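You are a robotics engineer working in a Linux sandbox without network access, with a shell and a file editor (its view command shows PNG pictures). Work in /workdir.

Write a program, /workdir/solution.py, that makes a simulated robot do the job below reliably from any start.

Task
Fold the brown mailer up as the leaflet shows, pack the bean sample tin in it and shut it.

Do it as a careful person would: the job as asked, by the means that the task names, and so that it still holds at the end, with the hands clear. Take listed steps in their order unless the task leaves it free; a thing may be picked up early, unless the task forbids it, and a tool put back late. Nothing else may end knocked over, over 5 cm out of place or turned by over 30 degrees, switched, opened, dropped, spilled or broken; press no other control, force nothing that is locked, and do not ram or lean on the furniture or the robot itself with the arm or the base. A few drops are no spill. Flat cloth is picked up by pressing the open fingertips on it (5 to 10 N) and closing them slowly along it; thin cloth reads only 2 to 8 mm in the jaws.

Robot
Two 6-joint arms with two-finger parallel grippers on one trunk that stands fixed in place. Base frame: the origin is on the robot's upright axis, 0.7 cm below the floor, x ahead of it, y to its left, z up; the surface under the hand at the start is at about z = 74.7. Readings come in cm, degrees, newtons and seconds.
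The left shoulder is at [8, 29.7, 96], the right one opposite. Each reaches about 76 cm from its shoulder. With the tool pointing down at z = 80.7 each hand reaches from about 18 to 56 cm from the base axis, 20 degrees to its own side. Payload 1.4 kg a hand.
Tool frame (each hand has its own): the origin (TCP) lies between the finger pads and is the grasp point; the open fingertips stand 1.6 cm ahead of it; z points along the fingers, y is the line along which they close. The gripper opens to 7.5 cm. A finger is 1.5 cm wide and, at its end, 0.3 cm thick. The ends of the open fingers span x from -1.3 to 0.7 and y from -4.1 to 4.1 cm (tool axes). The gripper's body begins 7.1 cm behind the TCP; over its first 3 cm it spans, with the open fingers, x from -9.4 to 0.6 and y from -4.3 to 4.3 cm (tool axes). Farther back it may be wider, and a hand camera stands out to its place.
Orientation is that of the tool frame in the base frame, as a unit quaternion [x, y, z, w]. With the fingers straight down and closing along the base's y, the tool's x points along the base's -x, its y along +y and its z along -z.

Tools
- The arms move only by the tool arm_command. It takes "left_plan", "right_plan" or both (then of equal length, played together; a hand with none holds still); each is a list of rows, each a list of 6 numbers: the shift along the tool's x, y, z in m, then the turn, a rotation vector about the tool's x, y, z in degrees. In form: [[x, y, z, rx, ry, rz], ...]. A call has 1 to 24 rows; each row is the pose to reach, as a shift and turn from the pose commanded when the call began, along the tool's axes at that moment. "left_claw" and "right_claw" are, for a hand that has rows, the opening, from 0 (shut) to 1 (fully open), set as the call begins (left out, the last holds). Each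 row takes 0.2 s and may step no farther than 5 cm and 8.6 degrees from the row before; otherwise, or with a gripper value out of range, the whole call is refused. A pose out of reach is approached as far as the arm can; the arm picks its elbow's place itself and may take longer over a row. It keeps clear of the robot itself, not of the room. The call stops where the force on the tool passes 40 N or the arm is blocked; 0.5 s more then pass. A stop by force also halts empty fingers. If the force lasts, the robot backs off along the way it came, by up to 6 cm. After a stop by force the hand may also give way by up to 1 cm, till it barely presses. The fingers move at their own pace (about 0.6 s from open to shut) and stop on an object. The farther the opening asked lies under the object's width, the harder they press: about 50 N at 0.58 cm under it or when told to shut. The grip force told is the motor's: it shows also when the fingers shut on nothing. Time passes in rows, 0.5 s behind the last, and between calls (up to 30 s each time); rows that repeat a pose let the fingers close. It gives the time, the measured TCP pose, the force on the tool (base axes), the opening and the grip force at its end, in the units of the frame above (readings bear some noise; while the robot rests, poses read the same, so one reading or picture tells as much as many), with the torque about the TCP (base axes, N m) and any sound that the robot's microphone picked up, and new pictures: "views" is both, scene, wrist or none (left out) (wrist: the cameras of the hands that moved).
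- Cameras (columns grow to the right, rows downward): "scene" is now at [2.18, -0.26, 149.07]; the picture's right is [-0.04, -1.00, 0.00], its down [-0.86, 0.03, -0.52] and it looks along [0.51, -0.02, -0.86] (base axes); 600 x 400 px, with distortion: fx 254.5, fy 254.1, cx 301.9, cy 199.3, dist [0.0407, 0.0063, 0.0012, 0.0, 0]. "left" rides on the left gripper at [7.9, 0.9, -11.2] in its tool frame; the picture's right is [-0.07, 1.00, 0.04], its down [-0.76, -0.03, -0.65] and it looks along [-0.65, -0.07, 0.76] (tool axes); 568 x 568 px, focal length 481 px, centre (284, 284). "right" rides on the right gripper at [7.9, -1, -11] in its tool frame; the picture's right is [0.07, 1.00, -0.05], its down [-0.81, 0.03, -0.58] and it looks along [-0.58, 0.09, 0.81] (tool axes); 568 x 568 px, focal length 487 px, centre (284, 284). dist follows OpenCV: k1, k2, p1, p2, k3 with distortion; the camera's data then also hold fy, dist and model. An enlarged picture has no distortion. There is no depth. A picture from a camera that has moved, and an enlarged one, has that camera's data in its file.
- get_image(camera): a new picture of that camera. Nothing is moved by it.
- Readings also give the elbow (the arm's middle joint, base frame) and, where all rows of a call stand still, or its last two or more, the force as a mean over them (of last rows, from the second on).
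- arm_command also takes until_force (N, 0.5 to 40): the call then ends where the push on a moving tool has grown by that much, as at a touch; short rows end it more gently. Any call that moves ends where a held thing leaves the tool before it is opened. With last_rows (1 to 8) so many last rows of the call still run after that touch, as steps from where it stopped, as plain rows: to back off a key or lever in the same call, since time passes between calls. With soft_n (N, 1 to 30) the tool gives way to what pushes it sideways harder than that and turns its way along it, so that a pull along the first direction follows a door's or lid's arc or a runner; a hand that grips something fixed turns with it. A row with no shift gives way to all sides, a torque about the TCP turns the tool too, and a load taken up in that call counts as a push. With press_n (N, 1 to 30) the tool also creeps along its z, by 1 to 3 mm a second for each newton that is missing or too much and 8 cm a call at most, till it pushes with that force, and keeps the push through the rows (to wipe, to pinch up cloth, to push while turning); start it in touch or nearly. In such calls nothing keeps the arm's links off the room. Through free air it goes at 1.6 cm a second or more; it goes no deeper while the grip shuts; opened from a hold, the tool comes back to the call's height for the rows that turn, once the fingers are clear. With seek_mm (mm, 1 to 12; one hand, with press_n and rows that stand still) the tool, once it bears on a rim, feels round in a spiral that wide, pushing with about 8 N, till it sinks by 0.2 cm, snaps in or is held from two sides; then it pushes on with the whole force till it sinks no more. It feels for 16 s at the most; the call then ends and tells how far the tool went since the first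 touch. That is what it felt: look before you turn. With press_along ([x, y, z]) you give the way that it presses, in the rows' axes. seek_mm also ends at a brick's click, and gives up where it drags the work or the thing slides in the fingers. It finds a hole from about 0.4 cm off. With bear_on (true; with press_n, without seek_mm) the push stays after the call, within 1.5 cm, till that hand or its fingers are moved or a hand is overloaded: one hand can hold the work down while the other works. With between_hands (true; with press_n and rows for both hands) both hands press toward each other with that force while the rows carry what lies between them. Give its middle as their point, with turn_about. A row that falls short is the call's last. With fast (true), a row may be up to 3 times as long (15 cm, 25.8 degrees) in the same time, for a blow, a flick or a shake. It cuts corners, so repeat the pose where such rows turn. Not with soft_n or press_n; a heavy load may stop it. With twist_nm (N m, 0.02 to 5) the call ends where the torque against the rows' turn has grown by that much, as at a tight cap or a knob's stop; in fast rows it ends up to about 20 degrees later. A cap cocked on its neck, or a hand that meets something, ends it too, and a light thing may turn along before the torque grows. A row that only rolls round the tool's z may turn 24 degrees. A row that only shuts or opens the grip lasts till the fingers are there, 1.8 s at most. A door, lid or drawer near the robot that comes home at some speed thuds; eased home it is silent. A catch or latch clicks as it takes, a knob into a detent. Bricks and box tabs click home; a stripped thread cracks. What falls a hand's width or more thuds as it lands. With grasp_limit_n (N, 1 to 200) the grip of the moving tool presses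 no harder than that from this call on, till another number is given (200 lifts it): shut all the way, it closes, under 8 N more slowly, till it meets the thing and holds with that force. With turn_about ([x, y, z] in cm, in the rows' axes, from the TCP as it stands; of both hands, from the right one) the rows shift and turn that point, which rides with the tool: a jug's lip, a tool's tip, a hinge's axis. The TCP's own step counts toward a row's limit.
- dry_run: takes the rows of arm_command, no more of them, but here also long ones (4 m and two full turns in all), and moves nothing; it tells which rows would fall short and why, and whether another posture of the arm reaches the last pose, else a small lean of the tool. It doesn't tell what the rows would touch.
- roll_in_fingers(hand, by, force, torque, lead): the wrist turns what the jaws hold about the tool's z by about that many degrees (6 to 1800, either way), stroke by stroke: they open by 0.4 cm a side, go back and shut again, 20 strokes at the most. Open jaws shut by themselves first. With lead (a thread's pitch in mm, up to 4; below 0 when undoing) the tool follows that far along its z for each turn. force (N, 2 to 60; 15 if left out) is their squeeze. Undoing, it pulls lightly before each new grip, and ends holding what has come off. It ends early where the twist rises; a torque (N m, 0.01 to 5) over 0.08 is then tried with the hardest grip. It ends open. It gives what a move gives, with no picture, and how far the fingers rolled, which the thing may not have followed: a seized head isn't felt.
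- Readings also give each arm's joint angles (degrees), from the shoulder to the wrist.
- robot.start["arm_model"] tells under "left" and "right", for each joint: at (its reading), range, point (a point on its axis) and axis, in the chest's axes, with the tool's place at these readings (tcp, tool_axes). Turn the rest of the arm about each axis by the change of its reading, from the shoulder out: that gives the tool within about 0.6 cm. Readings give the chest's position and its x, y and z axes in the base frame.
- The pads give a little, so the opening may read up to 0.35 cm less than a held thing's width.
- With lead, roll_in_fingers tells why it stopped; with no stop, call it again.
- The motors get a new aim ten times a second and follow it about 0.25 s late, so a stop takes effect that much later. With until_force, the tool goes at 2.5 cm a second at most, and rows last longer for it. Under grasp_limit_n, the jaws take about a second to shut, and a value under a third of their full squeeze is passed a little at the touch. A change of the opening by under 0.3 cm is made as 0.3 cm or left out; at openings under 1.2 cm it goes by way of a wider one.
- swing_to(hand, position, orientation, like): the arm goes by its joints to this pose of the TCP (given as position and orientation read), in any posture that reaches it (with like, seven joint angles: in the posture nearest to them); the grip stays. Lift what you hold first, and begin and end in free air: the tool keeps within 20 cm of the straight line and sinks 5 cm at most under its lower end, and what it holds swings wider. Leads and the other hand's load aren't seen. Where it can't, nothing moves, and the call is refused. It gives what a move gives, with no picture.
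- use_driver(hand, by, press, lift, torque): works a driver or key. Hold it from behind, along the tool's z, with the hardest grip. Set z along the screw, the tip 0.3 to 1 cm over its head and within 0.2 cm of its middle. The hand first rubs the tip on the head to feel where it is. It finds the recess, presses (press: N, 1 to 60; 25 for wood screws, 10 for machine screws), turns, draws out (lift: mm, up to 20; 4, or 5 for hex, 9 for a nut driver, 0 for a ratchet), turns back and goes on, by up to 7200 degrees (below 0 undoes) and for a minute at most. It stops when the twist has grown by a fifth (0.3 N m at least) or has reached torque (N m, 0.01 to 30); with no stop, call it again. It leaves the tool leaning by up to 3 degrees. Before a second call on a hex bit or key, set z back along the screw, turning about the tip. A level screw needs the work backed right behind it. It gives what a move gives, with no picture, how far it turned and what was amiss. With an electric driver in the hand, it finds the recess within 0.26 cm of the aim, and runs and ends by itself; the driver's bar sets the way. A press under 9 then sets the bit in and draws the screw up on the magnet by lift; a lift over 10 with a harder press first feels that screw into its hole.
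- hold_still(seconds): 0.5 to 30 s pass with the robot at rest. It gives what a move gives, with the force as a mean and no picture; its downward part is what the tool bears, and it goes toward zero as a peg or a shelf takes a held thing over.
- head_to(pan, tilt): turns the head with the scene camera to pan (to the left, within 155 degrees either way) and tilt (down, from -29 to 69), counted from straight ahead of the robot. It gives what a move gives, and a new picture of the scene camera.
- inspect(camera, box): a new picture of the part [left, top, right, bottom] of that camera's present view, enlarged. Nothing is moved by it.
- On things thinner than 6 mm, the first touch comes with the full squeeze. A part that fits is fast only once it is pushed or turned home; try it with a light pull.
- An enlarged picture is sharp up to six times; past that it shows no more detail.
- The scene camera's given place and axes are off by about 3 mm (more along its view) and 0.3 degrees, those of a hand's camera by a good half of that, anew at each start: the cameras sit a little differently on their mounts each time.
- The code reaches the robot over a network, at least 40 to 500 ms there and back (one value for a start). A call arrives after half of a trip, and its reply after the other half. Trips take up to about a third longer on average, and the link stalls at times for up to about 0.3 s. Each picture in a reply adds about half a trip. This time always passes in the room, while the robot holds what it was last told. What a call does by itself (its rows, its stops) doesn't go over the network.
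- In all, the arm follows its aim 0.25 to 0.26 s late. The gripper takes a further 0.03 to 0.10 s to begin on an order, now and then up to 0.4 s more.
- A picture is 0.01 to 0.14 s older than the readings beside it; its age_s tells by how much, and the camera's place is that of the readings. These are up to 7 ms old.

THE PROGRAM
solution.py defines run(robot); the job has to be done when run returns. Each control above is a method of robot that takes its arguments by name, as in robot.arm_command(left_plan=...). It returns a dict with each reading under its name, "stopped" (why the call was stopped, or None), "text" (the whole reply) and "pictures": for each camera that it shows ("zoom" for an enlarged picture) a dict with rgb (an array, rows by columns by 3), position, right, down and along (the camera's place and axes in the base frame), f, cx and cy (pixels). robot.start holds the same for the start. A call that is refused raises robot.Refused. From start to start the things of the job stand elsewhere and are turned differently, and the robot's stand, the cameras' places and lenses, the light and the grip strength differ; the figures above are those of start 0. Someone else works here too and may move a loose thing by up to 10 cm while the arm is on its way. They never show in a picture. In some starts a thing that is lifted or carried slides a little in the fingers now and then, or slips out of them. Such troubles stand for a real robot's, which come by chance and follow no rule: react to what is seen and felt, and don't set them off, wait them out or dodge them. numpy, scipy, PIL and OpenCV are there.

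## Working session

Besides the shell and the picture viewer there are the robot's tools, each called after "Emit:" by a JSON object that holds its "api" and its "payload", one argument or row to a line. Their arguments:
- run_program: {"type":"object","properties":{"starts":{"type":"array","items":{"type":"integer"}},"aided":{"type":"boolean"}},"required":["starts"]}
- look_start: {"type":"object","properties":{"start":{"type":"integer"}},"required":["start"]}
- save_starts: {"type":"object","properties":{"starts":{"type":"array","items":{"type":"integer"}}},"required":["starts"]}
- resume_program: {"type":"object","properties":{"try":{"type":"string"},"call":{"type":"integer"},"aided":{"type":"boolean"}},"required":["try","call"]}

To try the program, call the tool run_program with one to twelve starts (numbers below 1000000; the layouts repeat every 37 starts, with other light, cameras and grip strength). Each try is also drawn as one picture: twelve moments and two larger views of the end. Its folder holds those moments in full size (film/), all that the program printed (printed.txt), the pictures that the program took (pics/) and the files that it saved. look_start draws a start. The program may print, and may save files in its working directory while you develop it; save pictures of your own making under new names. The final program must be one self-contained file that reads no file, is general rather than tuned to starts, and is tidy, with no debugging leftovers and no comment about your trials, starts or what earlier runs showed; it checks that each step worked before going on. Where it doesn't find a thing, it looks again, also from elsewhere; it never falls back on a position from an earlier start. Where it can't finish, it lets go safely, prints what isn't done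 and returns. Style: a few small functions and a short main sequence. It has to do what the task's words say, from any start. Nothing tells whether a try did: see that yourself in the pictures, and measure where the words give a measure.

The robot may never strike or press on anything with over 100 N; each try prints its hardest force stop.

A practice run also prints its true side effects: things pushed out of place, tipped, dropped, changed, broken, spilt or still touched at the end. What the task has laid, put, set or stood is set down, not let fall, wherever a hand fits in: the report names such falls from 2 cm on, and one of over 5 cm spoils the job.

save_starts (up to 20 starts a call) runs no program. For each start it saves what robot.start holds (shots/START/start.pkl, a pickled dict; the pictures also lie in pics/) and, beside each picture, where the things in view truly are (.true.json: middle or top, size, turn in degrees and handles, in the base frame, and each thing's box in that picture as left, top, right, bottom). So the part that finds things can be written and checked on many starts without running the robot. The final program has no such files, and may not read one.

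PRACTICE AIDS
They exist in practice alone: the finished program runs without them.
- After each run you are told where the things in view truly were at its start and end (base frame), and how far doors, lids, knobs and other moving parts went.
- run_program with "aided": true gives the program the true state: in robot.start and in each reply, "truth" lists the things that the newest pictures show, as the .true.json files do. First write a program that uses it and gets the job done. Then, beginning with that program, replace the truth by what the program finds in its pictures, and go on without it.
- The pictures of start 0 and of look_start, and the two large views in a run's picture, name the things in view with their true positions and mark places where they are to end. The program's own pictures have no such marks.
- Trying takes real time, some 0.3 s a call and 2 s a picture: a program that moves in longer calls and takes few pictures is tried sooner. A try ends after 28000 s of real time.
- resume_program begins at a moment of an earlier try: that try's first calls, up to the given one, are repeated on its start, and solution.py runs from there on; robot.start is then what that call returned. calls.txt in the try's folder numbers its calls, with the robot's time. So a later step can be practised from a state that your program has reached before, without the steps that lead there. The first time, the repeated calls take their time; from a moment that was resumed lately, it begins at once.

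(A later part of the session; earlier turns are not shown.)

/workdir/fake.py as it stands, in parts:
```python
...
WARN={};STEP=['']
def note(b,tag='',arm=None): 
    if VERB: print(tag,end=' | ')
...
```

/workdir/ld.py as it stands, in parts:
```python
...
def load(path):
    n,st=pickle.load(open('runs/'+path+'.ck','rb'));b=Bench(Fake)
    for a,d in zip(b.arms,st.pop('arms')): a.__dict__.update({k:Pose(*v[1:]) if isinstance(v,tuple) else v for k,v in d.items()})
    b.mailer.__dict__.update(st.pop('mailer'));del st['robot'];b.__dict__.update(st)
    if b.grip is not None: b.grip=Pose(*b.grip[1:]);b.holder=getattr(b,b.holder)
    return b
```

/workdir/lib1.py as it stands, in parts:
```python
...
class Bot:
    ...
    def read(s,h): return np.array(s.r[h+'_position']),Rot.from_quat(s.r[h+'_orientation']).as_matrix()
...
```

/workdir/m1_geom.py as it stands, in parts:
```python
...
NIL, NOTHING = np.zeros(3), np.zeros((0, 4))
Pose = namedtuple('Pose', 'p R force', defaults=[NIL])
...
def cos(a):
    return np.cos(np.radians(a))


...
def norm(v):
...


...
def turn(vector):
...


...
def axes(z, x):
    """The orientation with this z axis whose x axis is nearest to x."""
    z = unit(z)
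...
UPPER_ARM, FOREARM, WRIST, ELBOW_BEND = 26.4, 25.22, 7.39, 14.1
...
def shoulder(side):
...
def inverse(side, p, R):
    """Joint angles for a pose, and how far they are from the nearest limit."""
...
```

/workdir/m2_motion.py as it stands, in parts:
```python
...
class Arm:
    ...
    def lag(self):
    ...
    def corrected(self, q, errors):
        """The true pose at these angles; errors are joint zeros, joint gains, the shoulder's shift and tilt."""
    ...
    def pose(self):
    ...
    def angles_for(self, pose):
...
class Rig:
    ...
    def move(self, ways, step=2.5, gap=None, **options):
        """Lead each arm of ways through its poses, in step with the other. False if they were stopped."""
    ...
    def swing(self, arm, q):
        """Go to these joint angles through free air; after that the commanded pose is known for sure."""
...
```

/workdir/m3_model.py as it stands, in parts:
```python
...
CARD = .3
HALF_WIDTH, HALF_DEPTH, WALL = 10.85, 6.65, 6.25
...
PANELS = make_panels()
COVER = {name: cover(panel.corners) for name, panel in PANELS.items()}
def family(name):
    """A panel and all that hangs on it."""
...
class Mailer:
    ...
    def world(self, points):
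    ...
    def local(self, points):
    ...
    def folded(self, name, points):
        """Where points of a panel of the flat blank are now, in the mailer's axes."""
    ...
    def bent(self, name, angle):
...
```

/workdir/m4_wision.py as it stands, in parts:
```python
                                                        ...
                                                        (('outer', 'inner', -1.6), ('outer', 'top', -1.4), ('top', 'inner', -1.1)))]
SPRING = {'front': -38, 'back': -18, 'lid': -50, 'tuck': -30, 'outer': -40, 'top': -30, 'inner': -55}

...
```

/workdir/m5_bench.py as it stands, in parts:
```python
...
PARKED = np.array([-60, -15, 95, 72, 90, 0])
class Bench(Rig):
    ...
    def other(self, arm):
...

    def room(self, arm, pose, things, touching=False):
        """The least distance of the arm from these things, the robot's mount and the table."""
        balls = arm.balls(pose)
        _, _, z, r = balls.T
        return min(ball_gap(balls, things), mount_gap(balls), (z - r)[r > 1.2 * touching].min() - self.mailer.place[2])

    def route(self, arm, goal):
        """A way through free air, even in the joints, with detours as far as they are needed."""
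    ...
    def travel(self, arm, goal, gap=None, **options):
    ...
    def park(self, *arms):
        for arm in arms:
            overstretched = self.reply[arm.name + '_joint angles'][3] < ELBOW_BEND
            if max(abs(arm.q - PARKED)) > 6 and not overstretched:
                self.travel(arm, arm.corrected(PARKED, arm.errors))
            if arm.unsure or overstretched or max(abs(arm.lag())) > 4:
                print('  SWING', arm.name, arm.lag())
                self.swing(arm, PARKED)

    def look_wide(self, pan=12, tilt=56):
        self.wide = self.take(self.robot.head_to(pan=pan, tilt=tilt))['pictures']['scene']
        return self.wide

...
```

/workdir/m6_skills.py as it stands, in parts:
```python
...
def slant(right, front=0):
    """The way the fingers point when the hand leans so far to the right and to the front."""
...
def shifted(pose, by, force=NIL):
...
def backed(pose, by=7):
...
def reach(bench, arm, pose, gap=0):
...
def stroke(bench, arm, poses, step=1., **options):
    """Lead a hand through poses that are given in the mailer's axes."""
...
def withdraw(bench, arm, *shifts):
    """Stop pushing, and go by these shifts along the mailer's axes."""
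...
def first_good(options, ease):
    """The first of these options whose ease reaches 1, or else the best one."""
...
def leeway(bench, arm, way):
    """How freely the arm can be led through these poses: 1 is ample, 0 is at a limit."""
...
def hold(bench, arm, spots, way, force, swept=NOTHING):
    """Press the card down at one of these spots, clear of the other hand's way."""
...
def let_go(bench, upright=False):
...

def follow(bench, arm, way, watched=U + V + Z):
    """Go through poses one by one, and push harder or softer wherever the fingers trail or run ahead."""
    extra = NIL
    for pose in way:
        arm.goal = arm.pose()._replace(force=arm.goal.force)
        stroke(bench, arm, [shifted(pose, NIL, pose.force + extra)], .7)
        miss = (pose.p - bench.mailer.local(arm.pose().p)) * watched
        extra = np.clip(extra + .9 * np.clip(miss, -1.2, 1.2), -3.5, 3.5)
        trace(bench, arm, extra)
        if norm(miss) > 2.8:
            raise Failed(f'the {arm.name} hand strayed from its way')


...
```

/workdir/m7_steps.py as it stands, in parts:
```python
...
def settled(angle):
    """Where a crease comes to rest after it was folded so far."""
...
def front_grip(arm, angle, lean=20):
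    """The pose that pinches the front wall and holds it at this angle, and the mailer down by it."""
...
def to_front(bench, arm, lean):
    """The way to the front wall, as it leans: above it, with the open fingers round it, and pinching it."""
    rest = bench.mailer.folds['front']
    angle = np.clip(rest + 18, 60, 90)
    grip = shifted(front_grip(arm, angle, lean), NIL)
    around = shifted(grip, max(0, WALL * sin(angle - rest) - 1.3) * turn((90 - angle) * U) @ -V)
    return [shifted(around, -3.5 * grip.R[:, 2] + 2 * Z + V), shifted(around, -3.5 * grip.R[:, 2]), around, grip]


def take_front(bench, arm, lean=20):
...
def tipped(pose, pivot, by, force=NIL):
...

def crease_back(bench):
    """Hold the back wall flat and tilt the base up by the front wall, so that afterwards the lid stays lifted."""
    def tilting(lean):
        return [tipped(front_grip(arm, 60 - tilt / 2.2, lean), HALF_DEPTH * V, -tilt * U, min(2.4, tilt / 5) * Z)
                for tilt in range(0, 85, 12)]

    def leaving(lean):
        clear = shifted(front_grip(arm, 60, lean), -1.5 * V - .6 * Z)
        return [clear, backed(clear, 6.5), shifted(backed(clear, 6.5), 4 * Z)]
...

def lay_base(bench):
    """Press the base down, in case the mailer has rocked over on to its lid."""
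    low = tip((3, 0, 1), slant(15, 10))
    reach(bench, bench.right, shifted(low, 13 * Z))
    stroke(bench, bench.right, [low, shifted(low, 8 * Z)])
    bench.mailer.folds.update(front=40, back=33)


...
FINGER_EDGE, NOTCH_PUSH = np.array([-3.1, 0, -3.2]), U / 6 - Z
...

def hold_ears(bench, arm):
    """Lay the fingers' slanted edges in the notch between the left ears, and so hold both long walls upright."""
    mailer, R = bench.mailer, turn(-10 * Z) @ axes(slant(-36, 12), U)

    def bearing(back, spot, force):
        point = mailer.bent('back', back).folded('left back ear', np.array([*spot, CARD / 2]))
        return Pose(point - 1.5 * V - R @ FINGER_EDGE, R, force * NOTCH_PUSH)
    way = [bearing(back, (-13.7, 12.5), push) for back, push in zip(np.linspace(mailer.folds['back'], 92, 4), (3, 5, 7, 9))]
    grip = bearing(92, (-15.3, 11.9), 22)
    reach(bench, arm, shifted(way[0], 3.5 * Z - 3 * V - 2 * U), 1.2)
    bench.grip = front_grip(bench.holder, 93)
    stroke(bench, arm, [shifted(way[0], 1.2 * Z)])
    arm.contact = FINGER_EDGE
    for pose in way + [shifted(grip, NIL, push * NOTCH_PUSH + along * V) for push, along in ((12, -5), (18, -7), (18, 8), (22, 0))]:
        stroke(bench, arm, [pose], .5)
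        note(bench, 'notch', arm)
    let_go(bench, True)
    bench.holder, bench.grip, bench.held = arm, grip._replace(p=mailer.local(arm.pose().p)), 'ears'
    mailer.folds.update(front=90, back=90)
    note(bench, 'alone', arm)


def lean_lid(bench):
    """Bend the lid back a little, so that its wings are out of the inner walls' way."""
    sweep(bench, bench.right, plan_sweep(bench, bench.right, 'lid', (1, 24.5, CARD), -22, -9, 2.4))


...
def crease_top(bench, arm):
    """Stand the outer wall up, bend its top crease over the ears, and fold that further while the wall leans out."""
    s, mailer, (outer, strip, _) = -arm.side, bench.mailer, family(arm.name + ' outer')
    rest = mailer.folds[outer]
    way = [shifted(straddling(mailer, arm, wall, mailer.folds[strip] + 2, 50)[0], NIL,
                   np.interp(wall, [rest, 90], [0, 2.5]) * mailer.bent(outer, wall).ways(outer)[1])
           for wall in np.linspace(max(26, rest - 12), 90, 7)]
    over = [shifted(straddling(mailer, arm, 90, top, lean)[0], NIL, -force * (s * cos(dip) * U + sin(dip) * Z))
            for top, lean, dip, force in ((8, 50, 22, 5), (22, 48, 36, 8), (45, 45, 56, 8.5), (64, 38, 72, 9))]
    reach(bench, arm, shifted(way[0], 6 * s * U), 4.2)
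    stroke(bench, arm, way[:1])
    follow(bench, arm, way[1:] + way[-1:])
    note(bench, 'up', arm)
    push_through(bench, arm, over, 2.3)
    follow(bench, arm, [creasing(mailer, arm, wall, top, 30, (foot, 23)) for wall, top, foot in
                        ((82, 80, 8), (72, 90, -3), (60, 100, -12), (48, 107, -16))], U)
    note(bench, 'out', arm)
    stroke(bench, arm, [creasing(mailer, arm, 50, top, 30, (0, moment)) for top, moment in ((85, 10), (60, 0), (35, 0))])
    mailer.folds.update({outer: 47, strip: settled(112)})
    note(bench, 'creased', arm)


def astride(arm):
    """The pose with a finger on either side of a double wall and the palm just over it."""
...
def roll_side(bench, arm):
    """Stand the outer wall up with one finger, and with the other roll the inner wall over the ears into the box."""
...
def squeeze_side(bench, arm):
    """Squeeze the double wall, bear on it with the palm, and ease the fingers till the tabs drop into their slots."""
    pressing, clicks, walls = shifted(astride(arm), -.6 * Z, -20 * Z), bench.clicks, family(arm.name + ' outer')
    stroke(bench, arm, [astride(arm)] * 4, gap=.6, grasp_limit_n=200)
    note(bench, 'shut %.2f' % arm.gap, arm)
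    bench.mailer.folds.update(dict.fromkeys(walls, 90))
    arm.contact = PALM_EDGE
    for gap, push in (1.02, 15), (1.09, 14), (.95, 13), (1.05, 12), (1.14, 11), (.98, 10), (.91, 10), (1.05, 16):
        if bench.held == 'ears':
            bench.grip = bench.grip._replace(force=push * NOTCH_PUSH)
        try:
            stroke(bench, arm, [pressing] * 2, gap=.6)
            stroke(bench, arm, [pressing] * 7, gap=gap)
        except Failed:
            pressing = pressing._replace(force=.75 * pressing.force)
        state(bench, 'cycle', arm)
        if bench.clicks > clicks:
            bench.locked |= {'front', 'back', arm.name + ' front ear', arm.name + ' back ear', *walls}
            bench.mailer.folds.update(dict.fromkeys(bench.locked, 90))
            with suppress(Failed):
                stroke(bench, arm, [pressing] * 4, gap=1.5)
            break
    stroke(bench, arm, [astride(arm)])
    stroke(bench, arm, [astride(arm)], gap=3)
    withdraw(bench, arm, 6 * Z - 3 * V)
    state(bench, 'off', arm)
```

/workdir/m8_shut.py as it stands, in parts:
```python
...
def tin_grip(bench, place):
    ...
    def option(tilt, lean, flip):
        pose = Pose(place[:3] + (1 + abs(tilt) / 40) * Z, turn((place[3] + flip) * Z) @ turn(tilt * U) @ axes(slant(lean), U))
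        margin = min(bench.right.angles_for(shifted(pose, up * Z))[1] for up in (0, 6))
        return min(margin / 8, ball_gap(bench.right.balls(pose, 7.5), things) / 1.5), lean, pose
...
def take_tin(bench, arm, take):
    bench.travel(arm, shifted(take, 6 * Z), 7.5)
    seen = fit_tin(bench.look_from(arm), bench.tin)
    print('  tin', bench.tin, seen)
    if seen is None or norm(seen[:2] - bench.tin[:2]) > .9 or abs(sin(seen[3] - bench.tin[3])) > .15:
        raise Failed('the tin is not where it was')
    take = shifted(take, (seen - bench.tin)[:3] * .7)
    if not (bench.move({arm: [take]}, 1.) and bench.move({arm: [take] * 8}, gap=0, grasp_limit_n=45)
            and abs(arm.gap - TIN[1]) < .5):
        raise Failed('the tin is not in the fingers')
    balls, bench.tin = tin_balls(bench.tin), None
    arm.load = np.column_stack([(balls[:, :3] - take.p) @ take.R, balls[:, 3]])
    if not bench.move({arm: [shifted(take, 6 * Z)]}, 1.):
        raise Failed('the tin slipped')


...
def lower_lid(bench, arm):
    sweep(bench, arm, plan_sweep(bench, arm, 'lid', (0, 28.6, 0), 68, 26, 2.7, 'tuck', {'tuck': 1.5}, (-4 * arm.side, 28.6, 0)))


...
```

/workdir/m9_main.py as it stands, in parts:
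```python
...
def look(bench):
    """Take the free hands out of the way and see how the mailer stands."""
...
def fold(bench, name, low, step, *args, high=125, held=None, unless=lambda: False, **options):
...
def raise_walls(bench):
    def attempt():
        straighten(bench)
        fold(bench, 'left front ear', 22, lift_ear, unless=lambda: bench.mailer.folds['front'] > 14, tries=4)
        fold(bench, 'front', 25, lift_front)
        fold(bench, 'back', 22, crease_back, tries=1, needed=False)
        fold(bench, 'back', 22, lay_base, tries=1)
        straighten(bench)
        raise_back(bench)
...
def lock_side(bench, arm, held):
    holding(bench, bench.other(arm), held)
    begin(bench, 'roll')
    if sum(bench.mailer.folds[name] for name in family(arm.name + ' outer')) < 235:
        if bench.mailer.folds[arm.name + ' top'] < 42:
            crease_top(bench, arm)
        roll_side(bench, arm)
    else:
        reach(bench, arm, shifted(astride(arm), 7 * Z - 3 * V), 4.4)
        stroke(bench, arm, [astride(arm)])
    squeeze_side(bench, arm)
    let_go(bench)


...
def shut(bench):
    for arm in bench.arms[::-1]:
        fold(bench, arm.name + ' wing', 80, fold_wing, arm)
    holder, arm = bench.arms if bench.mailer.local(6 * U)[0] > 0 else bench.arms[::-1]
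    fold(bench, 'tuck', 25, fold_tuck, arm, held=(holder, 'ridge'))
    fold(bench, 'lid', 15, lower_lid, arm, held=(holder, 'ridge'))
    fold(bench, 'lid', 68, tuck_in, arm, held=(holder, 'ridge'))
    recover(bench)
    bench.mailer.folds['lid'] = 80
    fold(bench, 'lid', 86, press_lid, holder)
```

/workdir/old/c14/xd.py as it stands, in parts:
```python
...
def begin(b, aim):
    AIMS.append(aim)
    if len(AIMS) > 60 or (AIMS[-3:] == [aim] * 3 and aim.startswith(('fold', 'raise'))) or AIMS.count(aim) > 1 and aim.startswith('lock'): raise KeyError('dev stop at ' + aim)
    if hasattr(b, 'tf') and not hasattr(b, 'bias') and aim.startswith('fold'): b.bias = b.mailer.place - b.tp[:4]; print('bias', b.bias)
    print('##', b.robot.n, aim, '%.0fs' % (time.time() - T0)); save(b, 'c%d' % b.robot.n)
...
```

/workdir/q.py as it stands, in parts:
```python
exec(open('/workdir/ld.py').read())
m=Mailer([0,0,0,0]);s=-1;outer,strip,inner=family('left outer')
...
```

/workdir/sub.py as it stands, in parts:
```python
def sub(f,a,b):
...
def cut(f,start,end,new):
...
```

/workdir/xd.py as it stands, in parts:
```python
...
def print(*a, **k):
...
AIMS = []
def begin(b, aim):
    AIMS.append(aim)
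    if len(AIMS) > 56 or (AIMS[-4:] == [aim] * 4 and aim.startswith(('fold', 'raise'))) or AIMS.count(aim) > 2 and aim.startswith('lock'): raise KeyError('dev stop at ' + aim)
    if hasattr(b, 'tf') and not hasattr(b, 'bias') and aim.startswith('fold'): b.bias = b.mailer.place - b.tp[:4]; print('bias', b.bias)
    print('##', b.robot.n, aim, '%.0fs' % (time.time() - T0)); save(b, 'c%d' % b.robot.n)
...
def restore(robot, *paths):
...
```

```bash
cd /workdir && cat t3.py fake.py ld.py sub.py x7.py x8.py
```

```text
# commanded-pose check of the whole sequence with random arm errors: t3.py seed n ; V=step names to show prints
exec(open('/workdir/fake.py').read())
import io,contextlib
rng=np.random.default_rng(int(sys.argv[1]))
def pinch(b,arm,pose,t): stroke(b,arm,[pose],gap=.8*t)
def state(b,*a): b.clicks+=1
for it in range(int(sys.argv[2])):
    pl=(rng.choice([39,41,43][it%4==0:]),[11,-8,7,0][it%4],rng.uniform(73.2,75),rng.uniform(-95,-85))
    b=fresh(pl);L,R=b.arms
    if os.environ.get('CK'):
        st=pickle.load(open(sorted(glob.glob('runs/103_start%s/c*.ck'%os.environ['CK'].split()[it]))[0],'rb'))[1];pl=st['station']+[1.5,1,0,0];b.mailer.place=pl;b.edge=st['edge'];b.fence=st['fence'].copy();b.fence[:,3]=np.minimum(5,3+(b.fence[:,2]-pl[2])/5)
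    for a in b.arms: a.errors=USUAL_ERRORS+ERROR_SPREAD*rng.normal(size=24)*np.r_[.25,.3,.35,.7,.7,.7,np.ones(18)]
    H,A=(L,R) if pl[1]>0 else (R,L);FIRST=int((sys.argv+[0])[3])
    if FIRST: b.mailer.folds.update({n:90 for n in NAMES if n not in ['base']+family('lid')})
    print('==',np.array(pl))
    def sag(b): b.mailer.folds['back']=55
    side=lambda a,o:[(pinch_front,o),(fold_ear,a,'back'),(sag,),(fold_ear,a,'front')]
    def roll(b,a): crease_top(b,a);roll_side(b,a);squeeze_side(b,a);let_go(b)
    for f,*a in [(lift_ear,),(lift_front,),(crease_back,),(raise_back,),*side(R,L),(raise_side,R),(let_go,),*side(L,R),(hold_ears,L),(lean_lid,),(roll,R),(pinch_side,R),(raise_side,L),(roll,L),(fold_wing,R),(fold_wing,L),(hold_ridge,H),(fold_tuck,A),(lower_lid,A),(tuck_in,A),(let_go,),(press_lid,H)][FIRST:]:
        o=io.StringIO();WARN.clear();IGNORE.clear()
        IGNORE.update({'lift_front':['left front ear'],'raise_back':family('lid'),'fold_ear':[a and '%s %s ear'%(a[0].name,a[-1])]}.get(f.__name__,PANELS))
        with contextlib.redirect_stdout(o):
            try:
                f(b,*a)
                b.park(*[x for x in b.arms if x is not b.holder])
                if b.holder and not b.held: let_go(b);b.park(*b.arms)
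            except (Failed,AttributeError) as e: WARN['',str(e)]=(0,0);b.holder=b.grip=b.held=None;[fmove(b,{x:[x.corrected(PARKED,x.errors)]}) for x in b.arms]
        w=' '.join('%s %s@%s'%(k[1],*v) for k,v in WARN.items())
        if f.__name__ in os.environ.get('V',''): w+=re.sub(r'\s+',' ',o.getvalue()).replace('0.','.').replace('. ',' ').replace(', ',',')
        if w: print(f.__name__,a[0].name[0] if a else '',w)
# offline kinematic check: python3 fake.py  (exec it, then call trial(fn, place, folds))
exec(open('/workdir/dl.py').read())
np.set_printoptions(precision=1)
WARN={};STEP=['']
def note(b,tag='',arm=None): 
    if VERB: print(tag,end=' | ')
VERB=False
def trace(*a): pass
def fmove(self,ways,step=2.5,gap=None,**o):
    n=max(map(len,ways.values()));w=[]
    for a in ways:
        if gap is not None:a.gap=gap
    P={a:[ways[a][min(k,len(ways[a])-1)] for k in range(n)] if a in ways else [a.goal]*n for a in self.arms}
    C={a:a.commands(P[a]) if a in ways else [a.command]*n for a in self.arms}
    g=min(min(ball_gap(self.left.balls(l),self.right.balls(r)) for l,r in zip(X[self.left],X[self.right])) for X in (P,C))
    import traceback
    at=[(f.name,f.lineno) for f in traceback.extract_stack() if f.filename.startswith(('m7','m8','m9'))][-1:]
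    def warn(k,v,lim):
        if v<lim:
            k=(STEP[0],k);WARN[k]=min(WARN.get(k,(9,)),(round(float(v),1),at[0][1] if at else 0))
    warn('ARMS',g,1.2)
    for a in ways:
        k,(q,m)=min(enumerate(inverse(a.side,*c[:2]) for c in C[a]),key=lambda t:t[1][1])
        warn('LIM'+a.name[0]+(str(1+np.argmin(np.minimum(q-JOINT_LOW,JOINT_HIGH-q))) if q[2]>40 else 'far'),m,4)
        warn('FENCE',ball_gap(np.vstack([a.balls(c) for c in P[a]]),self.fence),1)
        warn('MOUNT',mount_gap(np.vstack([a.balls(c) for c in C[a]]))+1.5,1.3)
        B=np.vstack([a.balls(c) for c in P[a]]);B=B[B[:,3]>1]
        warn('TABLE',(B[:,2]-B[:,3]).min()-self.mailer.place[2],.3)
        for nm in PANELS:
            M=self.mailer.balls([nm])
            if len(M) and nm not in IGNORE and not (a is self.holder and nm=='front'): warn(a.name[0]+':'+nm,(cdist(B[:,:3],M[:,:3])-B[:,3:]-.15).min(),0)
    for a in ways:
        a.goal=P[a][-1];a.command=C[a][-1];a.q=a.angles_for(a.goal)[0];a.read=Pose(*forward(a.side,a.q)[:2])
    return True
Rig.move=fmove;IGNORE=set()
Arm.link_angles=lambda s:s.q
def fresh(place,folds={}):
    b=Bench(Fake);b.mailer=Mailer(place);b.mailer.folds.update(folds);b.edge=((turn(30*Z)@U)[:,None],10)
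    for a in b.arms: fmove(b,{a:[a.corrected(PARKED,a.errors)]},gap=0)
    return b

def pry(bench,arm,edge,top):
    out=PANELS[edge.panel].out;reach(bench,arm,shifted(prying(bench.mailer,edge,0),1.8*out+3*Z))
    stroke(bench,arm,[prying(bench.mailer,edge,a,3) for a in range(0,top+8,5)]);withdraw(bench,arm,3*out);bench.mailer.folds[edge.panel]=settled(top+2);return top+2
# offline: load a checkpoint ->  b=load('103_start2/c563')
exec(open('/workdir/dl.py').read())
np.set_printoptions(precision=1)
def load(path):
    n,st=pickle.load(open('runs/'+path+'.ck','rb'));b=Bench(Fake)
    for a,d in zip(b.arms,st.pop('arms')): a.__dict__.update({k:Pose(*v[1:]) if isinstance(v,tuple) else v for k,v in d.items()})
    b.mailer.__dict__.update(st.pop('mailer'));del st['robot'];b.__dict__.update(st)
    if b.grip is not None: b.grip=Pose(*b.grip[1:]);b.holder=getattr(b,b.holder)
    return b
def sub(f,a,b):
    s=open('/workdir/'+f).read();assert s.count(a)==1,(f,a,s.count(a));open('/workdir/'+f,'w').write(s.replace(a,b))
def cut(f,start,end,new):
    f='/workdir/'+f;s=open(f).read();a=s.index(start);b=s.index(end,a) if end else len(s);open(f,'w').write(s[:a]+new+s[b:])
def main(robot):
    b=restore(robot,'101_start3/c630','098_start12/c683');L,R=b.arms
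    shut(b)
    for k in range(3):
        b.take(b.robot.hold_still(seconds=20));b.look_close(b.mailer.world(3 * V + 5 * Z), 100);track(b,b.seen['truth']);_print(b.tf['lid'],b.tf['tuck'],b.tf['back'],b.tf['front'])
def main(robot):
    global QUIET;QUIET=False
    b=restore(robot,'103_start1/c50','103_start2/c52','103_start10/c52','103_start16/c50','103_start19/c54',*[f[14:-3] for f in __import__('glob').glob('/workdir/runs/103_start14/c??.ck')]);L,R=b.arms
    clear_station(b);print(b.tin)
```

```bash
cd /workdir && cat > e.py <<'EOF'
from sub import *
cut('m5_bench.py', "            overstretched = self", "    def look_wide", '''            home = arm.corrected(PARKED, arm.errors)
            if arm.unsure and inverse(arm.side, *arm.read[:2])[1] < 5 or self.reply[arm.name + '_joint angles'][3] < ELBOW_BEND:
                print('  UNSTICK', arm.name, arm.q)
                self.swing(arm, next(q for q, margin in map(arm.angles_for, self.route(arm, home)) if margin > 10))
            if max(abs(arm.q - PARKED)) > 6:
                self.travel(arm, home)
            if arm.unsure or max(abs(arm.lag())) > 4:
                print('  SWING', arm.name, arm.lag())
                self.swing(arm, PARKED)

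''')
sub('m7_steps.py', '''    return [shifted(around, -3.5 * grip.R[:, 2] + 2 * Z + V), shifted(around, -3.5 * grip.R[:, 2]), around, grip]''',
 '''    clear = backed(around, 4.2 / cos(lean))
    return [shifted(clear, 1.5 * Z), clear, around, grip]''')
cut('m7_steps.py', "def crease_back(bench):", "def lay_base", '''def crease_back(bench, holder, arm):
    """Hold the back wall flat and tilt the base up by the front wall, so that afterwards the lid stays lifted."""
    def tilting(lean):
        return [tipped(front_grip(arm, 60 - tilt / 2, lean), HALF_DEPTH * V, -tilt * U, min(2.4, tilt / 5) * Z)
                for tilt in np.linspace(0, 80, 8)]

    def leaving(lean):
        clear = shifted(front_grip(arm, 60, lean), -1.5 * V - .6 * Z)
        return [clear, backed(clear, 6.5), shifted(backed(clear, 6.5), 4 * Z)]
    mailer, s = bench.mailer, arm.side
    lean = first_good((30, 38, 22, 45, 14), lambda lean:
                      leeway(bench, arm, to_front(bench, arm, lean) + tilting(lean) + leaving(lean)))
    way = tilting(lean)
    print('  lean', lean, np.array([leeway(bench, arm, part) for part in (to_front(bench, arm, lean), way, leaving(lean))]))
    card = Pose(np.vstack([mailer.folded(name, COVER[name]) for name in set(PANELS) - set(family('back'))]), np.eye(3))
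    swept = np.vstack([mailer.world(tipped(card, HALF_DEPTH * V, -tilt * U).p) for tilt in (40, 55, 70, 84)])
    hold(bench, holder, product((6 * s, 8.5 * s), (9, 10)), way, 18, np.insert(swept, 3, CARD, 1))
    take_front(bench, arm, lean)
    with suppress(Failed):
        follow(bench, arm, way[1:])
    note(bench, 'top', arm)
    top = np.argmin([norm(mailer.world(pose.p) - arm.pose().p) for pose in way])
    stroke(bench, arm, [shifted(pose, NIL) for pose in way[max(3, top):2:-1]], 2)
    let_go(bench)
    mailer.folds['back'] = 31
    withdraw(bench, holder, 8 * Z + 6 * s * U)
    bench.park(holder)
    stroke(bench, arm, [shifted(pose, NIL) for pose in way[2::-1]], 2)
    stroke(bench, arm, [shifted(front_grip(arm, angle, lean), NIL, -8 * Z) for angle in (60, 75, 90, 90, 75, 60)])
    stroke(bench, arm, way[:1], gap=5)
    stroke(bench, arm, leaving(lean), 1.5)
    note(bench, 'left', arm)
    mailer.folds['front'] = 40


''')
EOF
python e.py && cat > t7.py <<'EOF'
exec(open('/workdir/fake.py').read())
src=open('/workdir/ld.py').read();exec(src[src.index('def load'):])
import io,contextlib
def pinch(b,arm,pose,t): stroke(b,arm,[pose],gap=.8*t)
for s in sys.argv[1:]:
    n=re.search(r'## (\d+) fold the back \d',open('runs/107_start%s/full.txt'%s).read())[1]
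    for k in (0,1):
        b=load('107_start%s/c%s'%(s,n));o=io.StringIO();WARN.clear();IGNORE.update(PANELS)
        with contextlib.redirect_stdout(o):
            try: crease_back(b,*(b.arms if k else b.arms[::-1]))
            except Failed as e: print(e)
        print(s,b.mailer.place[[0,1,3]] if not k else '   mirrored',re.sub(r'\s+',' ',o.getvalue()).replace('0.','.').replace('. ',' '),' '.join('%s %s@%s'%(k[1],*v) for k,v in WARN.items()))
EOF
(python t7.py 0 1 2 4 6 8 > /tmp/a &  python t7.py 10 12 16 17 18 19 > /tmp/b; wait); cat /tmp/a /tmp/b
```

```text
0 [ 41.3   2.3 -89.7]  lean 38 [1 1.9 .7] hold [ 8.5 1 ] [-.7 -.2 -.7] [ .7 -.2 -.7] -18 .7  
0    mirrored  lean 45 [.9 1.7 .8] hold [-6 1.] [ .5 -.2 -.9] [-.9 -.1 -.5] -18 .6  LIMlfar 0.0@96
1 [ 42.3   8.  -86.5]  lean 22 [1.6 .9 1.3] hold [ 8.5 1 ] [-.6 -.1 -.8] [ .8 - -.6] -18 -.8  
1    mirrored  lean 38 [1.8 .9 1 ] hold [-8.5 1 ] [ .3 -.2 -1 ] [-1 - -.3] -18 .6  LIMlfar -0.0@96
2 [ 41.3   9.5 -89.8]  lean 22 [1.1 .8 .4] hold [ 8.5 1 ] [-.7 -.2 -.7] [ .7 -.2 -.7] -18 .7  
2    mirrored  lean 45 [1.1 1.7 .6] hold [-8.5 1 ] [ .3 -.2 -1 ] [-1 - -.3] -18 .7  LIMlfar 0.0@96 LIMl4 0.5@97
4 [ 41.6   1.4 -89.8]  lean 30 [1.8 1.2 1.3] hold [ 8.5 1 ] [-.5 -.2 -.9] [ .9 -.1 -.5] -18 .7  LIMrfar 1.7@96
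4    mirrored  lean 38 [1.1 2 .9] hold [-8.5 1 ] [ .5 -.2 -.9] [-.9 -.1 -.5] -18 -.1  LIMlfar 0.0@97
6 [ 41.4   1.1 -85.3]  lean 30 [2.3 1.3 1.7] hold [ 8.5 1 ] [-.7 -.2 -.7] [ .7 -.2 -.7] -18 .3  LIMrfar 0.1@97
6    mirrored  lean 38 [1.5 1.8 1.1] hold [-6 1.] [ .7 -.2 -.7] [-.7 -.2 -.7] -18 -.3  LIMlfar 1.7@96 LIMl4 3.9@97
8 [ 41.2  -0.5 -87.2]  lean 14 [ .8 .6 -.2] hold [ 8.5 1 ] [-.5 -.2 -.9] [ .9 -.1 -.5] -18 .7  LIMrfar 1.4@96 MOUNT 1.3@101
8    mirrored  lean 38 [.8 1.6 .5] hold [-8.5 1 ] [ .3 -.2 -1 ] [-1 - -.3] -18 .7  
10 [ 42.5   7.5 -88.5]  lean 22 [1.4 .9 1.1] hold [ 8.5 1 ] [-.7 -.2 -.7] [ .7 -.2 -.7] -18 .1  LIMrfar 1.0@96
10    mirrored  lean 45 [1.4 1.8 1 ] hold [-8.5 1 ] [ .3 -.2 -1 ] [-1 - -.3] -18 .7  LIMlfar 0.8@96 LIMl4 2.5@97
12 [ 41.2   0.8 -87.4]  lean 30 [2 1.8 1.1] hold [ 8.5 1 ] [-.7 -.2 -.7] [ .7 -.2 -.7] -18 .7  LIMrfar 0.0@96
12    mirrored  lean 38 [1.3 2 .9] hold [-6 1.] [ .5 -.2 -.9] [-.9 -.1 -.5] -18 .5  LIMlfar 3.2@96
16 [ 41.2   7.7 -87.8]  lean 14 [ 1.3 .6 - ] hold [ 8.5 1 ] [-.7 -.2 -.7] [ .7 -.2 -.7] -18 .7  LIMrfar 1.7@96
16    mirrored  lean 45 [1 1.9 .9] hold [-8.5 1 ] [ .3 -.2 -1 ] [-1 - -.3] -18 .7  
17 [ 41.1   1.6 -88.7]  lean 45 [.7 1.2 .4] hold [ 8.5 1 ] [-.5 -.2 -.9] [ .9 -.1 -.5] -18 .7  LIMl3 4.0@101
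17    mirrored  lean 38 [.9 2 .2] hold [-8.5 1 ] [ .3 -.2 -1 ] [-1 - -.3] -18 .6  LIMlfar 0.0@96
18 [ 41.6   1.6 -88.3]  lean 22 [1.7 .8 .8] hold [8.5 9 ] [-.7 -.2 -.7] [ .7 -.2 -.7] -18 -.3  LIMrfar -0.0@97
18    mirrored  lean 38 [1.9 1 1.7] hold [-6 1.] [ .5 -.2 -.9] [-.9 -.1 -.5] -18 .7  
19 [ 41.3   1.5 -89.5]  lean 38 [1.1 2 .5] hold [ 8.5 1 ] [-.5 -.2 -.9] [ .9 -.1 -.5] -18 .7  LIMrfar 3.1@96
19    mirrored  lean 45 [.8 1.5 .7] hold [-6 1.] [ .5 -.2 -.9] [-.9 -.1 -.5] -18 .6  
```

```bash
cd /workdir && cat > e.py <<'EOF'
from sub import *
sub('m7_steps.py', '''    let_go(bench)
    mailer.folds['back'] = 31
    withdraw(bench, holder, 8 * Z + 6 * s * U)
''', '''    bench.holder, bench.grip, mailer.folds['back'] = None, None, 31
    withdraw(bench, holder, Z + s * U, 3 * Z + 7 * s * U)
''')
sub('m5_bench.py', '''    def room(self''', '''    def near_and_far(self):
        """The arm on whose side the mailer lies, and the other."""
        return self.arms if self.mailer.local(shoulder(0))[0] > 0 else self.arms[::-1]

    def room(self''')
sub('m9_main.py', "crease_back, tries=1", "crease_back, *bench.near_and_far(), tries=1")
sub('m9_main.py', "bench.arms if bench.mailer.local(6 * U)[0] > 0 else bench.arms[::-1]", "bench.near_and_far()")
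sub('m7_steps.py', "mailer.folds.update(front=40, back=33)", "mailer.folds.update(front=40, back=31)")
# follow with a stop condition
sub('m6_skills.py', "def follow(bench, arm, way, watched=U + V + Z):", "def follow(bench, arm, way, watched=U + V + Z, until=lambda finger: False):")
sub('m6_skills.py', '''        miss = (pose.p - bench.mailer.local(arm.pose().p)) * watched
''', '''        finger = bench.mailer.local(arm.pose().p)
        miss = (pose.p - finger) * watched
''')
sub('m6_skills.py', '''        if norm(miss) > 2.8:''', '''        if until(finger):
            return
        if norm(miss) > 2.8:''')
sub('m7_steps.py', '''((82, 80, 8), (72, 90, -3), (60, 100, -12), (48, 107, -16))], U)''',
 '''((82, 80, 8), (72, 90, -3), (65, 96, -8), (60, 100, -12), (56, 103, -14), (52, 105, -15), (52, 105, -16))],
           U, until=lambda finger: abs(finger[0]) > 13.2)''')
sub('m7_steps.py', "strip: settled(112)", "strip: settled(106)")
sub('m4_wision.py', "'top': -30, 'inner': -55", "'top': -42, 'inner': -33")
cut('m9_main.py', "    if sum(bench.mailer.folds[name] for name in family", "    else:", '''    folds, (outer, strip, inner) = bench.mailer.folds, family(arm.name + ' outer')
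    bend = folds[strip] + folds[inner]
    if bend < 42:
        crease_top(bench, arm)
        roll_side(bench, arm)
    elif bend + folds[outer] < 235:
        folds.update({strip: 52, inner: bend - 52})
        roll_side(bench, arm)
''')
cut('m7_steps.py', "def hold_ears(bench, arm):", "def lean_lid", '''def hold_ears(bench, arm):
    """Lay the fingers' slanted edges in the notch between the left ears, and draw both long walls upright by them."""
    mailer, R = bench.mailer, turn(-10 * Z) @ axes(slant(-36, 12), U)

    def bearing(back, spot, force):
        point = mailer.bent('back', back).folded('left back ear', np.array([*spot, CARD / 2]))
        return Pose(point - 2.2 * V - R @ FINGER_EDGE, R, force * NOTCH_PUSH)
    way = [bearing(back, (-13.5, 12.5), push) for back, push in zip(np.linspace(mailer.folds['back'], 92, 4), (3, 5, 7, 9))]
    grip = bearing(92, (-14.5, 12.3), 22)
    reach(bench, arm, shifted(way[0], 3.5 * Z - 3 * V - 2 * U), 2.6)
    bench.grip = front_grip(bench.holder, 93)
    stroke(bench, arm, [shifted(way[0], 1.2 * Z)])
    arm.contact = FINGER_EDGE
    for pose in way + [shifted(grip, NIL, 14 * NOTCH_PUSH - 2 * V), grip]:
        stroke(bench, arm, [pose], .5)
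        note(bench, 'notch', arm)
    stroke(bench, arm, [grip] * 4, gap=1.9)
    note(bench, 'drawn %.2f' % arm.gap, arm)
    let_go(bench, True)
    bench.holder, bench.grip, bench.held = arm, grip._replace(p=mailer.local(arm.pose().p)), 'ears'
    mailer.folds.update(front=90, back=90)
    note(bench, 'alone', arm)


''')
sub('m7_steps.py', '''    stroke(bench, arm, [astride(arm)] * 4, gap=.6, grasp_limit_n=200)
''', '''    if bench.held == 'ears':
        bench.move({bench.holder: [bench.holder.goal] * 4}, gap=1.25)
        note(bench, 'drawn %.2f' % bench.holder.gap, bench.holder)
    stroke(bench, arm, [astride(arm)] * 4, gap=.6, grasp_limit_n=200)
''')
sub('m8_shut.py', "(0, 28.6, 0), 68, 26, 2.7, 'tuck', {'tuck': 1.5}, (-4 * arm.side, 28.6, 0))", "(-2 * arm.side, 26.9, 0), 60, 26, 3.2, 'tuck', {'tuck': .5}, (-4 * arm.side, 27.3, 0))")
sub('m8_shut.py', "min(bench.right.angles_for(shifted(pose, up * Z))[1] for up in (0, 6))", "min(bench.right.angles_for(each)[1] for each in (backed(pose), pose, shifted(pose, 6 * Z)))")
sub('m8_shut.py', "bench.travel(arm, shifted(take, 6 * Z), 7.5)", "bench.travel(arm, backed(take), 7.5)")
sub('xd.py', "AIMS[-4:] == [aim] * 4 and aim.startswith(('fold', 'raise'))) or AIMS.count(aim) > 2 and aim.startswith('lock')", "AIMS[-7:] == [aim] * 7 and aim.startswith(('fold', 'raise')))")
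sub('xd.py', "len(AIMS) > 56", "len(AIMS) > 60")
EOF
python e.py && grep -n 'hold the ears' runs/107_start{2,8,18}/full.txt | head; cat > x7.py <<'EOF'
def main(robot):
    b=restore(robot,'107_start18/c418','107_start2/c479','107_start8/c412');L,R=b.arms
    fold(b, 'lid', -30, lean_lid, high=-4, held=(L, 'ears'))
    lock_side(b, R, 'ears');look(b)
EOF
ls runs/107_start8/*.ck | tr '\n' ' ' | sed 's/runs.107_start8.//g'; CK="1 2" V=lower_lid,crease_back python t3.py 1 2
```

```text
runs/107_start2/full.txt:188:## 479 hold the ears 1561s
runs/107_start2/full.txt:257:## 571 hold the ears 2020s
runs/107_start8/full.txt:159:## 411 hold the ears 1529s
runs/107_start8/full.txt:219:## 498 hold the ears 1892s
runs/107_start18/full.txt:160:## 418 hold the ears 1452s
runs/107_start18/full.txt:217:## 502 hold the ears 1806s
c184.ck c208.ck c228.ck c251.ck c280.ck c306.ck c326.ck c341.ck c347.ck c393.ck c411.ck c441.ck c498.ck c522.ck c54.ck c551.ck c592.ck c637.ck c656.ck c685.ck c716.ck c732.ck c748.ck c75.ck c771.ck == [ 43.5  10.   73.3 -90. ]Traceback (most recent call last):
  File "/workdir/t3.py", line 24, in <module>
    f(b,*a)
    ~^^^^^^
TypeError: crease_back() missing 2 required positional arguments: 'holder' and 'arm'
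```

```bash
cd /workdir && sed -i 's/(crease_back,),/(crease_back,H,A),/' t3.py && sed -i 's/c412/c411/' x7.py && ./mk x7.py && CK="1 2" V=lower_lid,crease_back python t3.py 1 2
```

```text
== [ 43.5  10.   73.3 -90. ]
crease_back l LIMlfar 2.0@95 lean 45 [1.5 .5 1.6] hold [-6 1.] [ .5 -.2 -.9] [-.9 -.1 -.5] -18 .6 
fold_ear l ARMS 0.7@136
lower_lid r  plan tuck [2.5 1.2 1.1 1.3 1.3 1.6 1.8] [(15,30,20),(30,30,0),(30,60,-80),(45,60,-80)] 
== [ 42.5  11.   74.5 -90. ]
crease_back l  lean 45 [.9 1 1 ] hold [-6 1.] [ .5 -.2 -.9] [-.9 -.1 -.5] -18 .7 
lower_lid r  plan tuck [1.9 1.4 1.1 1.3 1.3 1.6 1.8] [(30,15,20),(30,30,0),(30,60,-80),(45,60,-80)] 
```

Emit:
{"api": "resume_program", "payload": {
  "try": "107_start18",
  "call": 418,
  "aided": true
}}

```text
start 18: the program ran to its end; ended at 1292 s after 74 calls; force stops 0; side effects: none; picture: runs/108_start18/film.png
truly, at the start (base frame, cm): brown mailer middle [36.6, 10.4, 73.9], turned -54.0 degrees; bean sample tin middle [54.8, -18.5, 75.4], turned -71.0 degrees; brown mailer inside top [36.9, 10.6, 74.0], turned -54.0 degrees; brown mailer left outer wall middle [28.3, 21.6, 73.9], turned to 0.0 degrees (shut 90.0, open 0.0); brown mailer left back ear middle [36.4, 27.0, 73.9], turned to 0.0 degrees (shut 90.0, open 0.0); brown mailer left wall top middle [26.2, 24.5, 73.9], turned to 0.0 degrees (shut 90.0, open 0.0); brown mailer left inner wall middle [24.2, 27.2, 73.9], turned to 0.0 degrees (shut 90.0, open 0.0); brown mailer back wall middle [44.5, 16.2, 73.9], turned to -0.0 degrees (shut 90.0, open 0.0); brown mailer left front ear middle [20.8, 15.5, 73.9], turned to -0.0 degrees (shut 90.0, open 0.0); brown mailer left lid wing middle [45.2, 31.7, 73.9], turned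 to 0.0 degrees (shut 90.0, open 0.0); brown mailer front wall middle [28.8, 4.6, 73.9], turned to 0.0 degrees (shut 90.0, open 0.0); brown mailer lid middle [52.3, 21.9, 73.9], turned to -0.0 degrees (shut 90.0, open 0.0); brown mailer right back ear middle [52.4, 5.3, 73.9], turned to 0.0 degrees (shut 90.0, open 0.0); brown mailer right outer wall middle [44.9, -0.9, 73.9], turned to 0.0 degrees (shut 90.0, open 0.0); brown mailer tuck flap middle [59.7, 27.4, 73.9], turned to -0.0 degrees (shut 90.0, open 0.0); brown mailer right lid wing middle [59.6, 12.3, 73.9], turned to 0.0 degrees (shut 90.0, open 0.0)
truly, at the end (base frame, cm): brown mailer middle [42.7, 2.3, 73.9], turned -87.0 degrees; bean sample tin middle [57.0, -29.0, 75.4], turned -46.0 degrees; brown mailer inside top [43.1, 2.4, 74.0], turned -87.0 degrees
truly, parts that move: brown mailer left outer wall turns from 90 (shut) to 0 (open) degrees: 0 at the start, 0 to 4.6 on the way, 0.2 at the end; brown mailer left back ear turns from 90 (shut) to 0 (open) degrees: 0 at the start, -4.9 to 172 on the way, 93.9 at the end; brown mailer left wall top turns from 90 (shut) to 0 (open) degrees: 0 at the start, -0.4 to 2.9 on the way, -0.1 at the end; brown mailer left inner wall turns from 90 (shut) to 0 (open) degrees: 0 at the start, 0 to 2.6 on the way, 0.1 at the end; brown mailer back wall turns from 90 (shut) to 0 (open) degrees: -0 at the start, -0 to 138.4 on the way, 87.6 at the end; brown mailer left front ear turns from 90 (shut) to 0 (open) degrees: -0 at the start, -0 to 169.1 on the way, 92.6 at the end; brown mailer left lid wing turns from 90 (shut) to 0 (open) degrees: 0 at the start, 0 to 0.1 on the way, 0.1 at the end; brown mailer front wall turns from 90 (shut) to 0 (open)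 degrees: 0 at the start, 0 to 92 on the way, 90.7 at the end
END 1501s
```

```bash
cd /workdir; W=130 ./ft 108 18 | grep -v 'plan'
```

```text
from 107_start18/c418 .16483018743459843
## 418 lid 1217s
## 418 hold the ears 1217s
 423 notch l tip [-5.3 4.2 6.5] err [.4 -.8 .7] m25 front=92 back=57 LbackE=101 
 424 notch l tip [-5.3 2.8 6] err [.4 -.7 .1] m24 back=67 
 425 notch l tip [-5.5 .4 5.1] err [.1 -1.7 -.5] m24 back=88 LbackE=97 
 426 notch l tip [-5.6 .2 4.9] err [.1 -.5 -.1] m23 back=85 LbackE=94 
 427 notch l tip [-5.6 0 4.8] err [-.1 .3 -.1] m22 back=79 
 428 notch l tip [-5.6 .1 4.6] err [-.1 .3 -.3] m22 
 429 drawn 1.86 l tip [-5.6 .1 4.7] err [-.1 .3 -.2] m22 back=83 
 432 alone l tip [-5.5 -.1 4.7] err [0 .2 -.1] m22 
 LOOK 0 moved [-.1 0 -.2] 
 443 top r tip [1.4 12.8 16.2] err [.4 -.2 -.4] m69 lid=-20 LbackE=98 LfrontE=98 
 LOOK 1 moved [0 -.1 .2] lid=-8 
## 447 roll 1366s
 457 up r tip [12.3 -2 7.4] err [-.1 0 -0] m43 Router=90 
 458 push r tip [11.5 -2.2 7.5] err [-.2 -.2 .1] m43 Rtop=13 Rinner=10 
 459 push r tip [10.9 -2.1 7.3] err [-.3 -.1 .1] m43 Rtop=24 
 460 push r tip [10.1 -2.1 6.6] err [-.3 -.1 -.1] m44 Rtop=50 
 461 push r tip [9.9 -2 6] err [-.2 0 -.2] m47 Rtop=67 Rinner=14 RbackE=93 LbackE=94 
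 467 out r tip [14.8 -2.1 5] err [.7 -.1 0] m47 back=86 Router=50 Rtop=107 Rinner=3 RbackE=84 
 468 creased r tip [16.9 -2.6 6.1] err [.1 -.6 -.4] m47 back=82 Router=40 Rtop=66 RbackE=81 
 473 push r tip [9 -1.1 6.4] err [0 -.1 .2] m47 Router=90 Rtop=62 RbackE=92 
 474 push r tip [8.5 -1 6] err [0 0 -.2] m53 Rtop=69 Rinner=12 
 475 push r tip [8.4 -1 5.8] err [.1 0 0] m61 Rtop=73 Rinner=20 
 476 push r tip [8.6 -.9 3.4] err [-.6 -.4 -.1] m69 Rinner=54 
 477 around r tip [8.9 1.8 1.7] err [-.9 -.7 -.1] m51 front=91 Rtop=81 Rinner=66 
 478 drawn 1.18 l tip [-5.1 -.5 4.4] err [.4 -.4 -.3] m23 back=85 Rtop=84 Rinner=63 
 479 shut .87 r tip [10.4 2.2 1.9] err [-.1 -.3 .1] m50 MOVED [0 .2 0 1.2] Rtop=69 Rinner=111 RfrontE=90 
 >> heard: click, click
 481 cycle .99 91.2 87.5 89.9 91.0 88.9 clicks 2
 485 off 3.00 91.3 87.5 89.6 90.9 88.4 clicks 2
 LOOK 2 moved [0 .1 1.3] back=88 Rtop=91 Rinner=88 LfrontE=93 
```

```bash
cd /workdir && cat > e.py <<'EOF'
from sub import *
s=open('old/c15/m7_steps.py').read();old=s[s.index('def hold_ears'):s.index('def lean_lid')]
cut('m7_steps.py', "def hold_ears(bench, arm):", "def lean_lid", old.replace('slant(-36, 12)','slant(-36, 7)').replace('turn(-10 * Z)','turn(-7 * Z)'))
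sub('m7_steps.py', "[bench.holder.goal] * 4}, gap=1.25)", "[bench.holder.goal] * 5}, gap=.65)")
sub('m7_steps.py', "(1.02, 15), (1.09, 14), (.95, 13), (1.05, 12), (1.14, 11), (.98, 10), (.91, 10), (1.05, 16)", "(1.02, 16), (1.09, 14), (.95, 22), (1.05, 12), (1.14, 24), (.98, 10), (.91, 22), (1.05, 16)")
EOF
python e.py && ./mk x7.py
```

```text
(no output)
```

Emit:
{"api": "resume_program", "payload": {
  "try": "107_start18",
  "call": 418,
  "aided": true
}}

```text
start 18: the program ran to its end; ended at 1296 s after 76 calls; force stops 0; side effects: none; picture: runs/109_start18/film.png
truly, at the start (base frame, cm): brown mailer middle [36.6, 10.4, 73.9], turned -54.0 degrees; bean sample tin middle [54.8, -18.5, 75.4], turned -71.0 degrees; brown mailer inside top [36.9, 10.6, 74.0], turned -54.0 degrees; brown mailer left outer wall middle [28.3, 21.6, 73.9], turned to 0.0 degrees (shut 90.0, open 0.0); brown mailer left back ear middle [36.4, 27.0, 73.9], turned to 0.0 degrees (shut 90.0, open 0.0); brown mailer left wall top middle [26.2, 24.5, 73.9], turned to 0.0 degrees (shut 90.0, open 0.0); brown mailer left inner wall middle [24.2, 27.2, 73.9], turned to 0.0 degrees (shut 90.0, open 0.0); brown mailer back wall middle [44.5, 16.2, 73.9], turned to -0.0 degrees (shut 90.0, open 0.0); brown mailer left front ear middle [20.8, 15.5, 73.9], turned to -0.0 degrees (shut 90.0, open 0.0); brown mailer left lid wing middle [45.2, 31.7, 73.9], turned to 0.0 degrees (shut 90.0, open 0.0); brown mailer front wall middle [28.8, 4.6, 73.9], turned to 0.0 degrees (shut 90.0, open 0.0); brown mailer lid middle [52.3, 21.9, 73.9], turned to -0.0 degrees (shut 90.0, open 0.0); brown mailer right back ear middle [52.4, 5.3, 73.9], turned to 0.0 degrees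 (shut 90.0, open 0.0); brown mailer right outer wall middle [44.9, -0.9, 73.9], turned to 0.0 degrees (shut 90.0, open 0.0); brown mailer tuck flap middle [59.7, 27.4, 73.9], turned to -0.0 degrees (shut 90.0, open 0.0); brown mailer right lid wing middle [59.6, 12.3, 73.9], turned to 0.0 degrees (shut 90.0, open 0.0)
truly, at the end (base frame, cm): brown mailer middle [42.7, 2.2, 73.9], turned -88.0 degrees; bean sample tin middle [57.0, -29.0, 75.4], turned -46.0 degrees; brown mailer inside top [43.1, 2.2, 74.0], turned -88.0 degrees
truly, parts that move: brown mailer left outer wall turns from 90 (shut) to 0 (open) degrees: 0 at the start, 0 to 0.1 on the way, 0.1 at the end; brown mailer left back ear turns from 90 (shut) to 0 (open) degrees: 0 at the start, 0 to 101.5 on the way, 94.4 at the end; brown mailer left wall top turns from 90 (shut) to 0 (open) degrees: 0 at the start, -0.1 to 0 on the way, -0.1 at the end; brown mailer left inner wall turns from 90 (shut) to 0 (open) degrees: 0 at the start, 0 to 0.1 on the way, 0.1 at the end; brown mailer back wall turns from 90 (shut) to 0 (open) degrees: -0 at the start, -0 to 92 on the way, 89.5 at the end; brown mailer left front ear turns from 90 (shut) to 0 (open) degrees: -0 at the start, -0 to 98.2 on the way, 92.6 at the end; brown mailer left lid wing turns from 90 (shut) to 0 (open) degrees: 0 at the start, -0.8 to 0.1 on the way, -0.8 at the end; brown mailer front wall turns from 90 (shut) to 0 (open) degrees: 0 at the start, 0 to 92 on the way, 90.4 at the end
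END 272s
```

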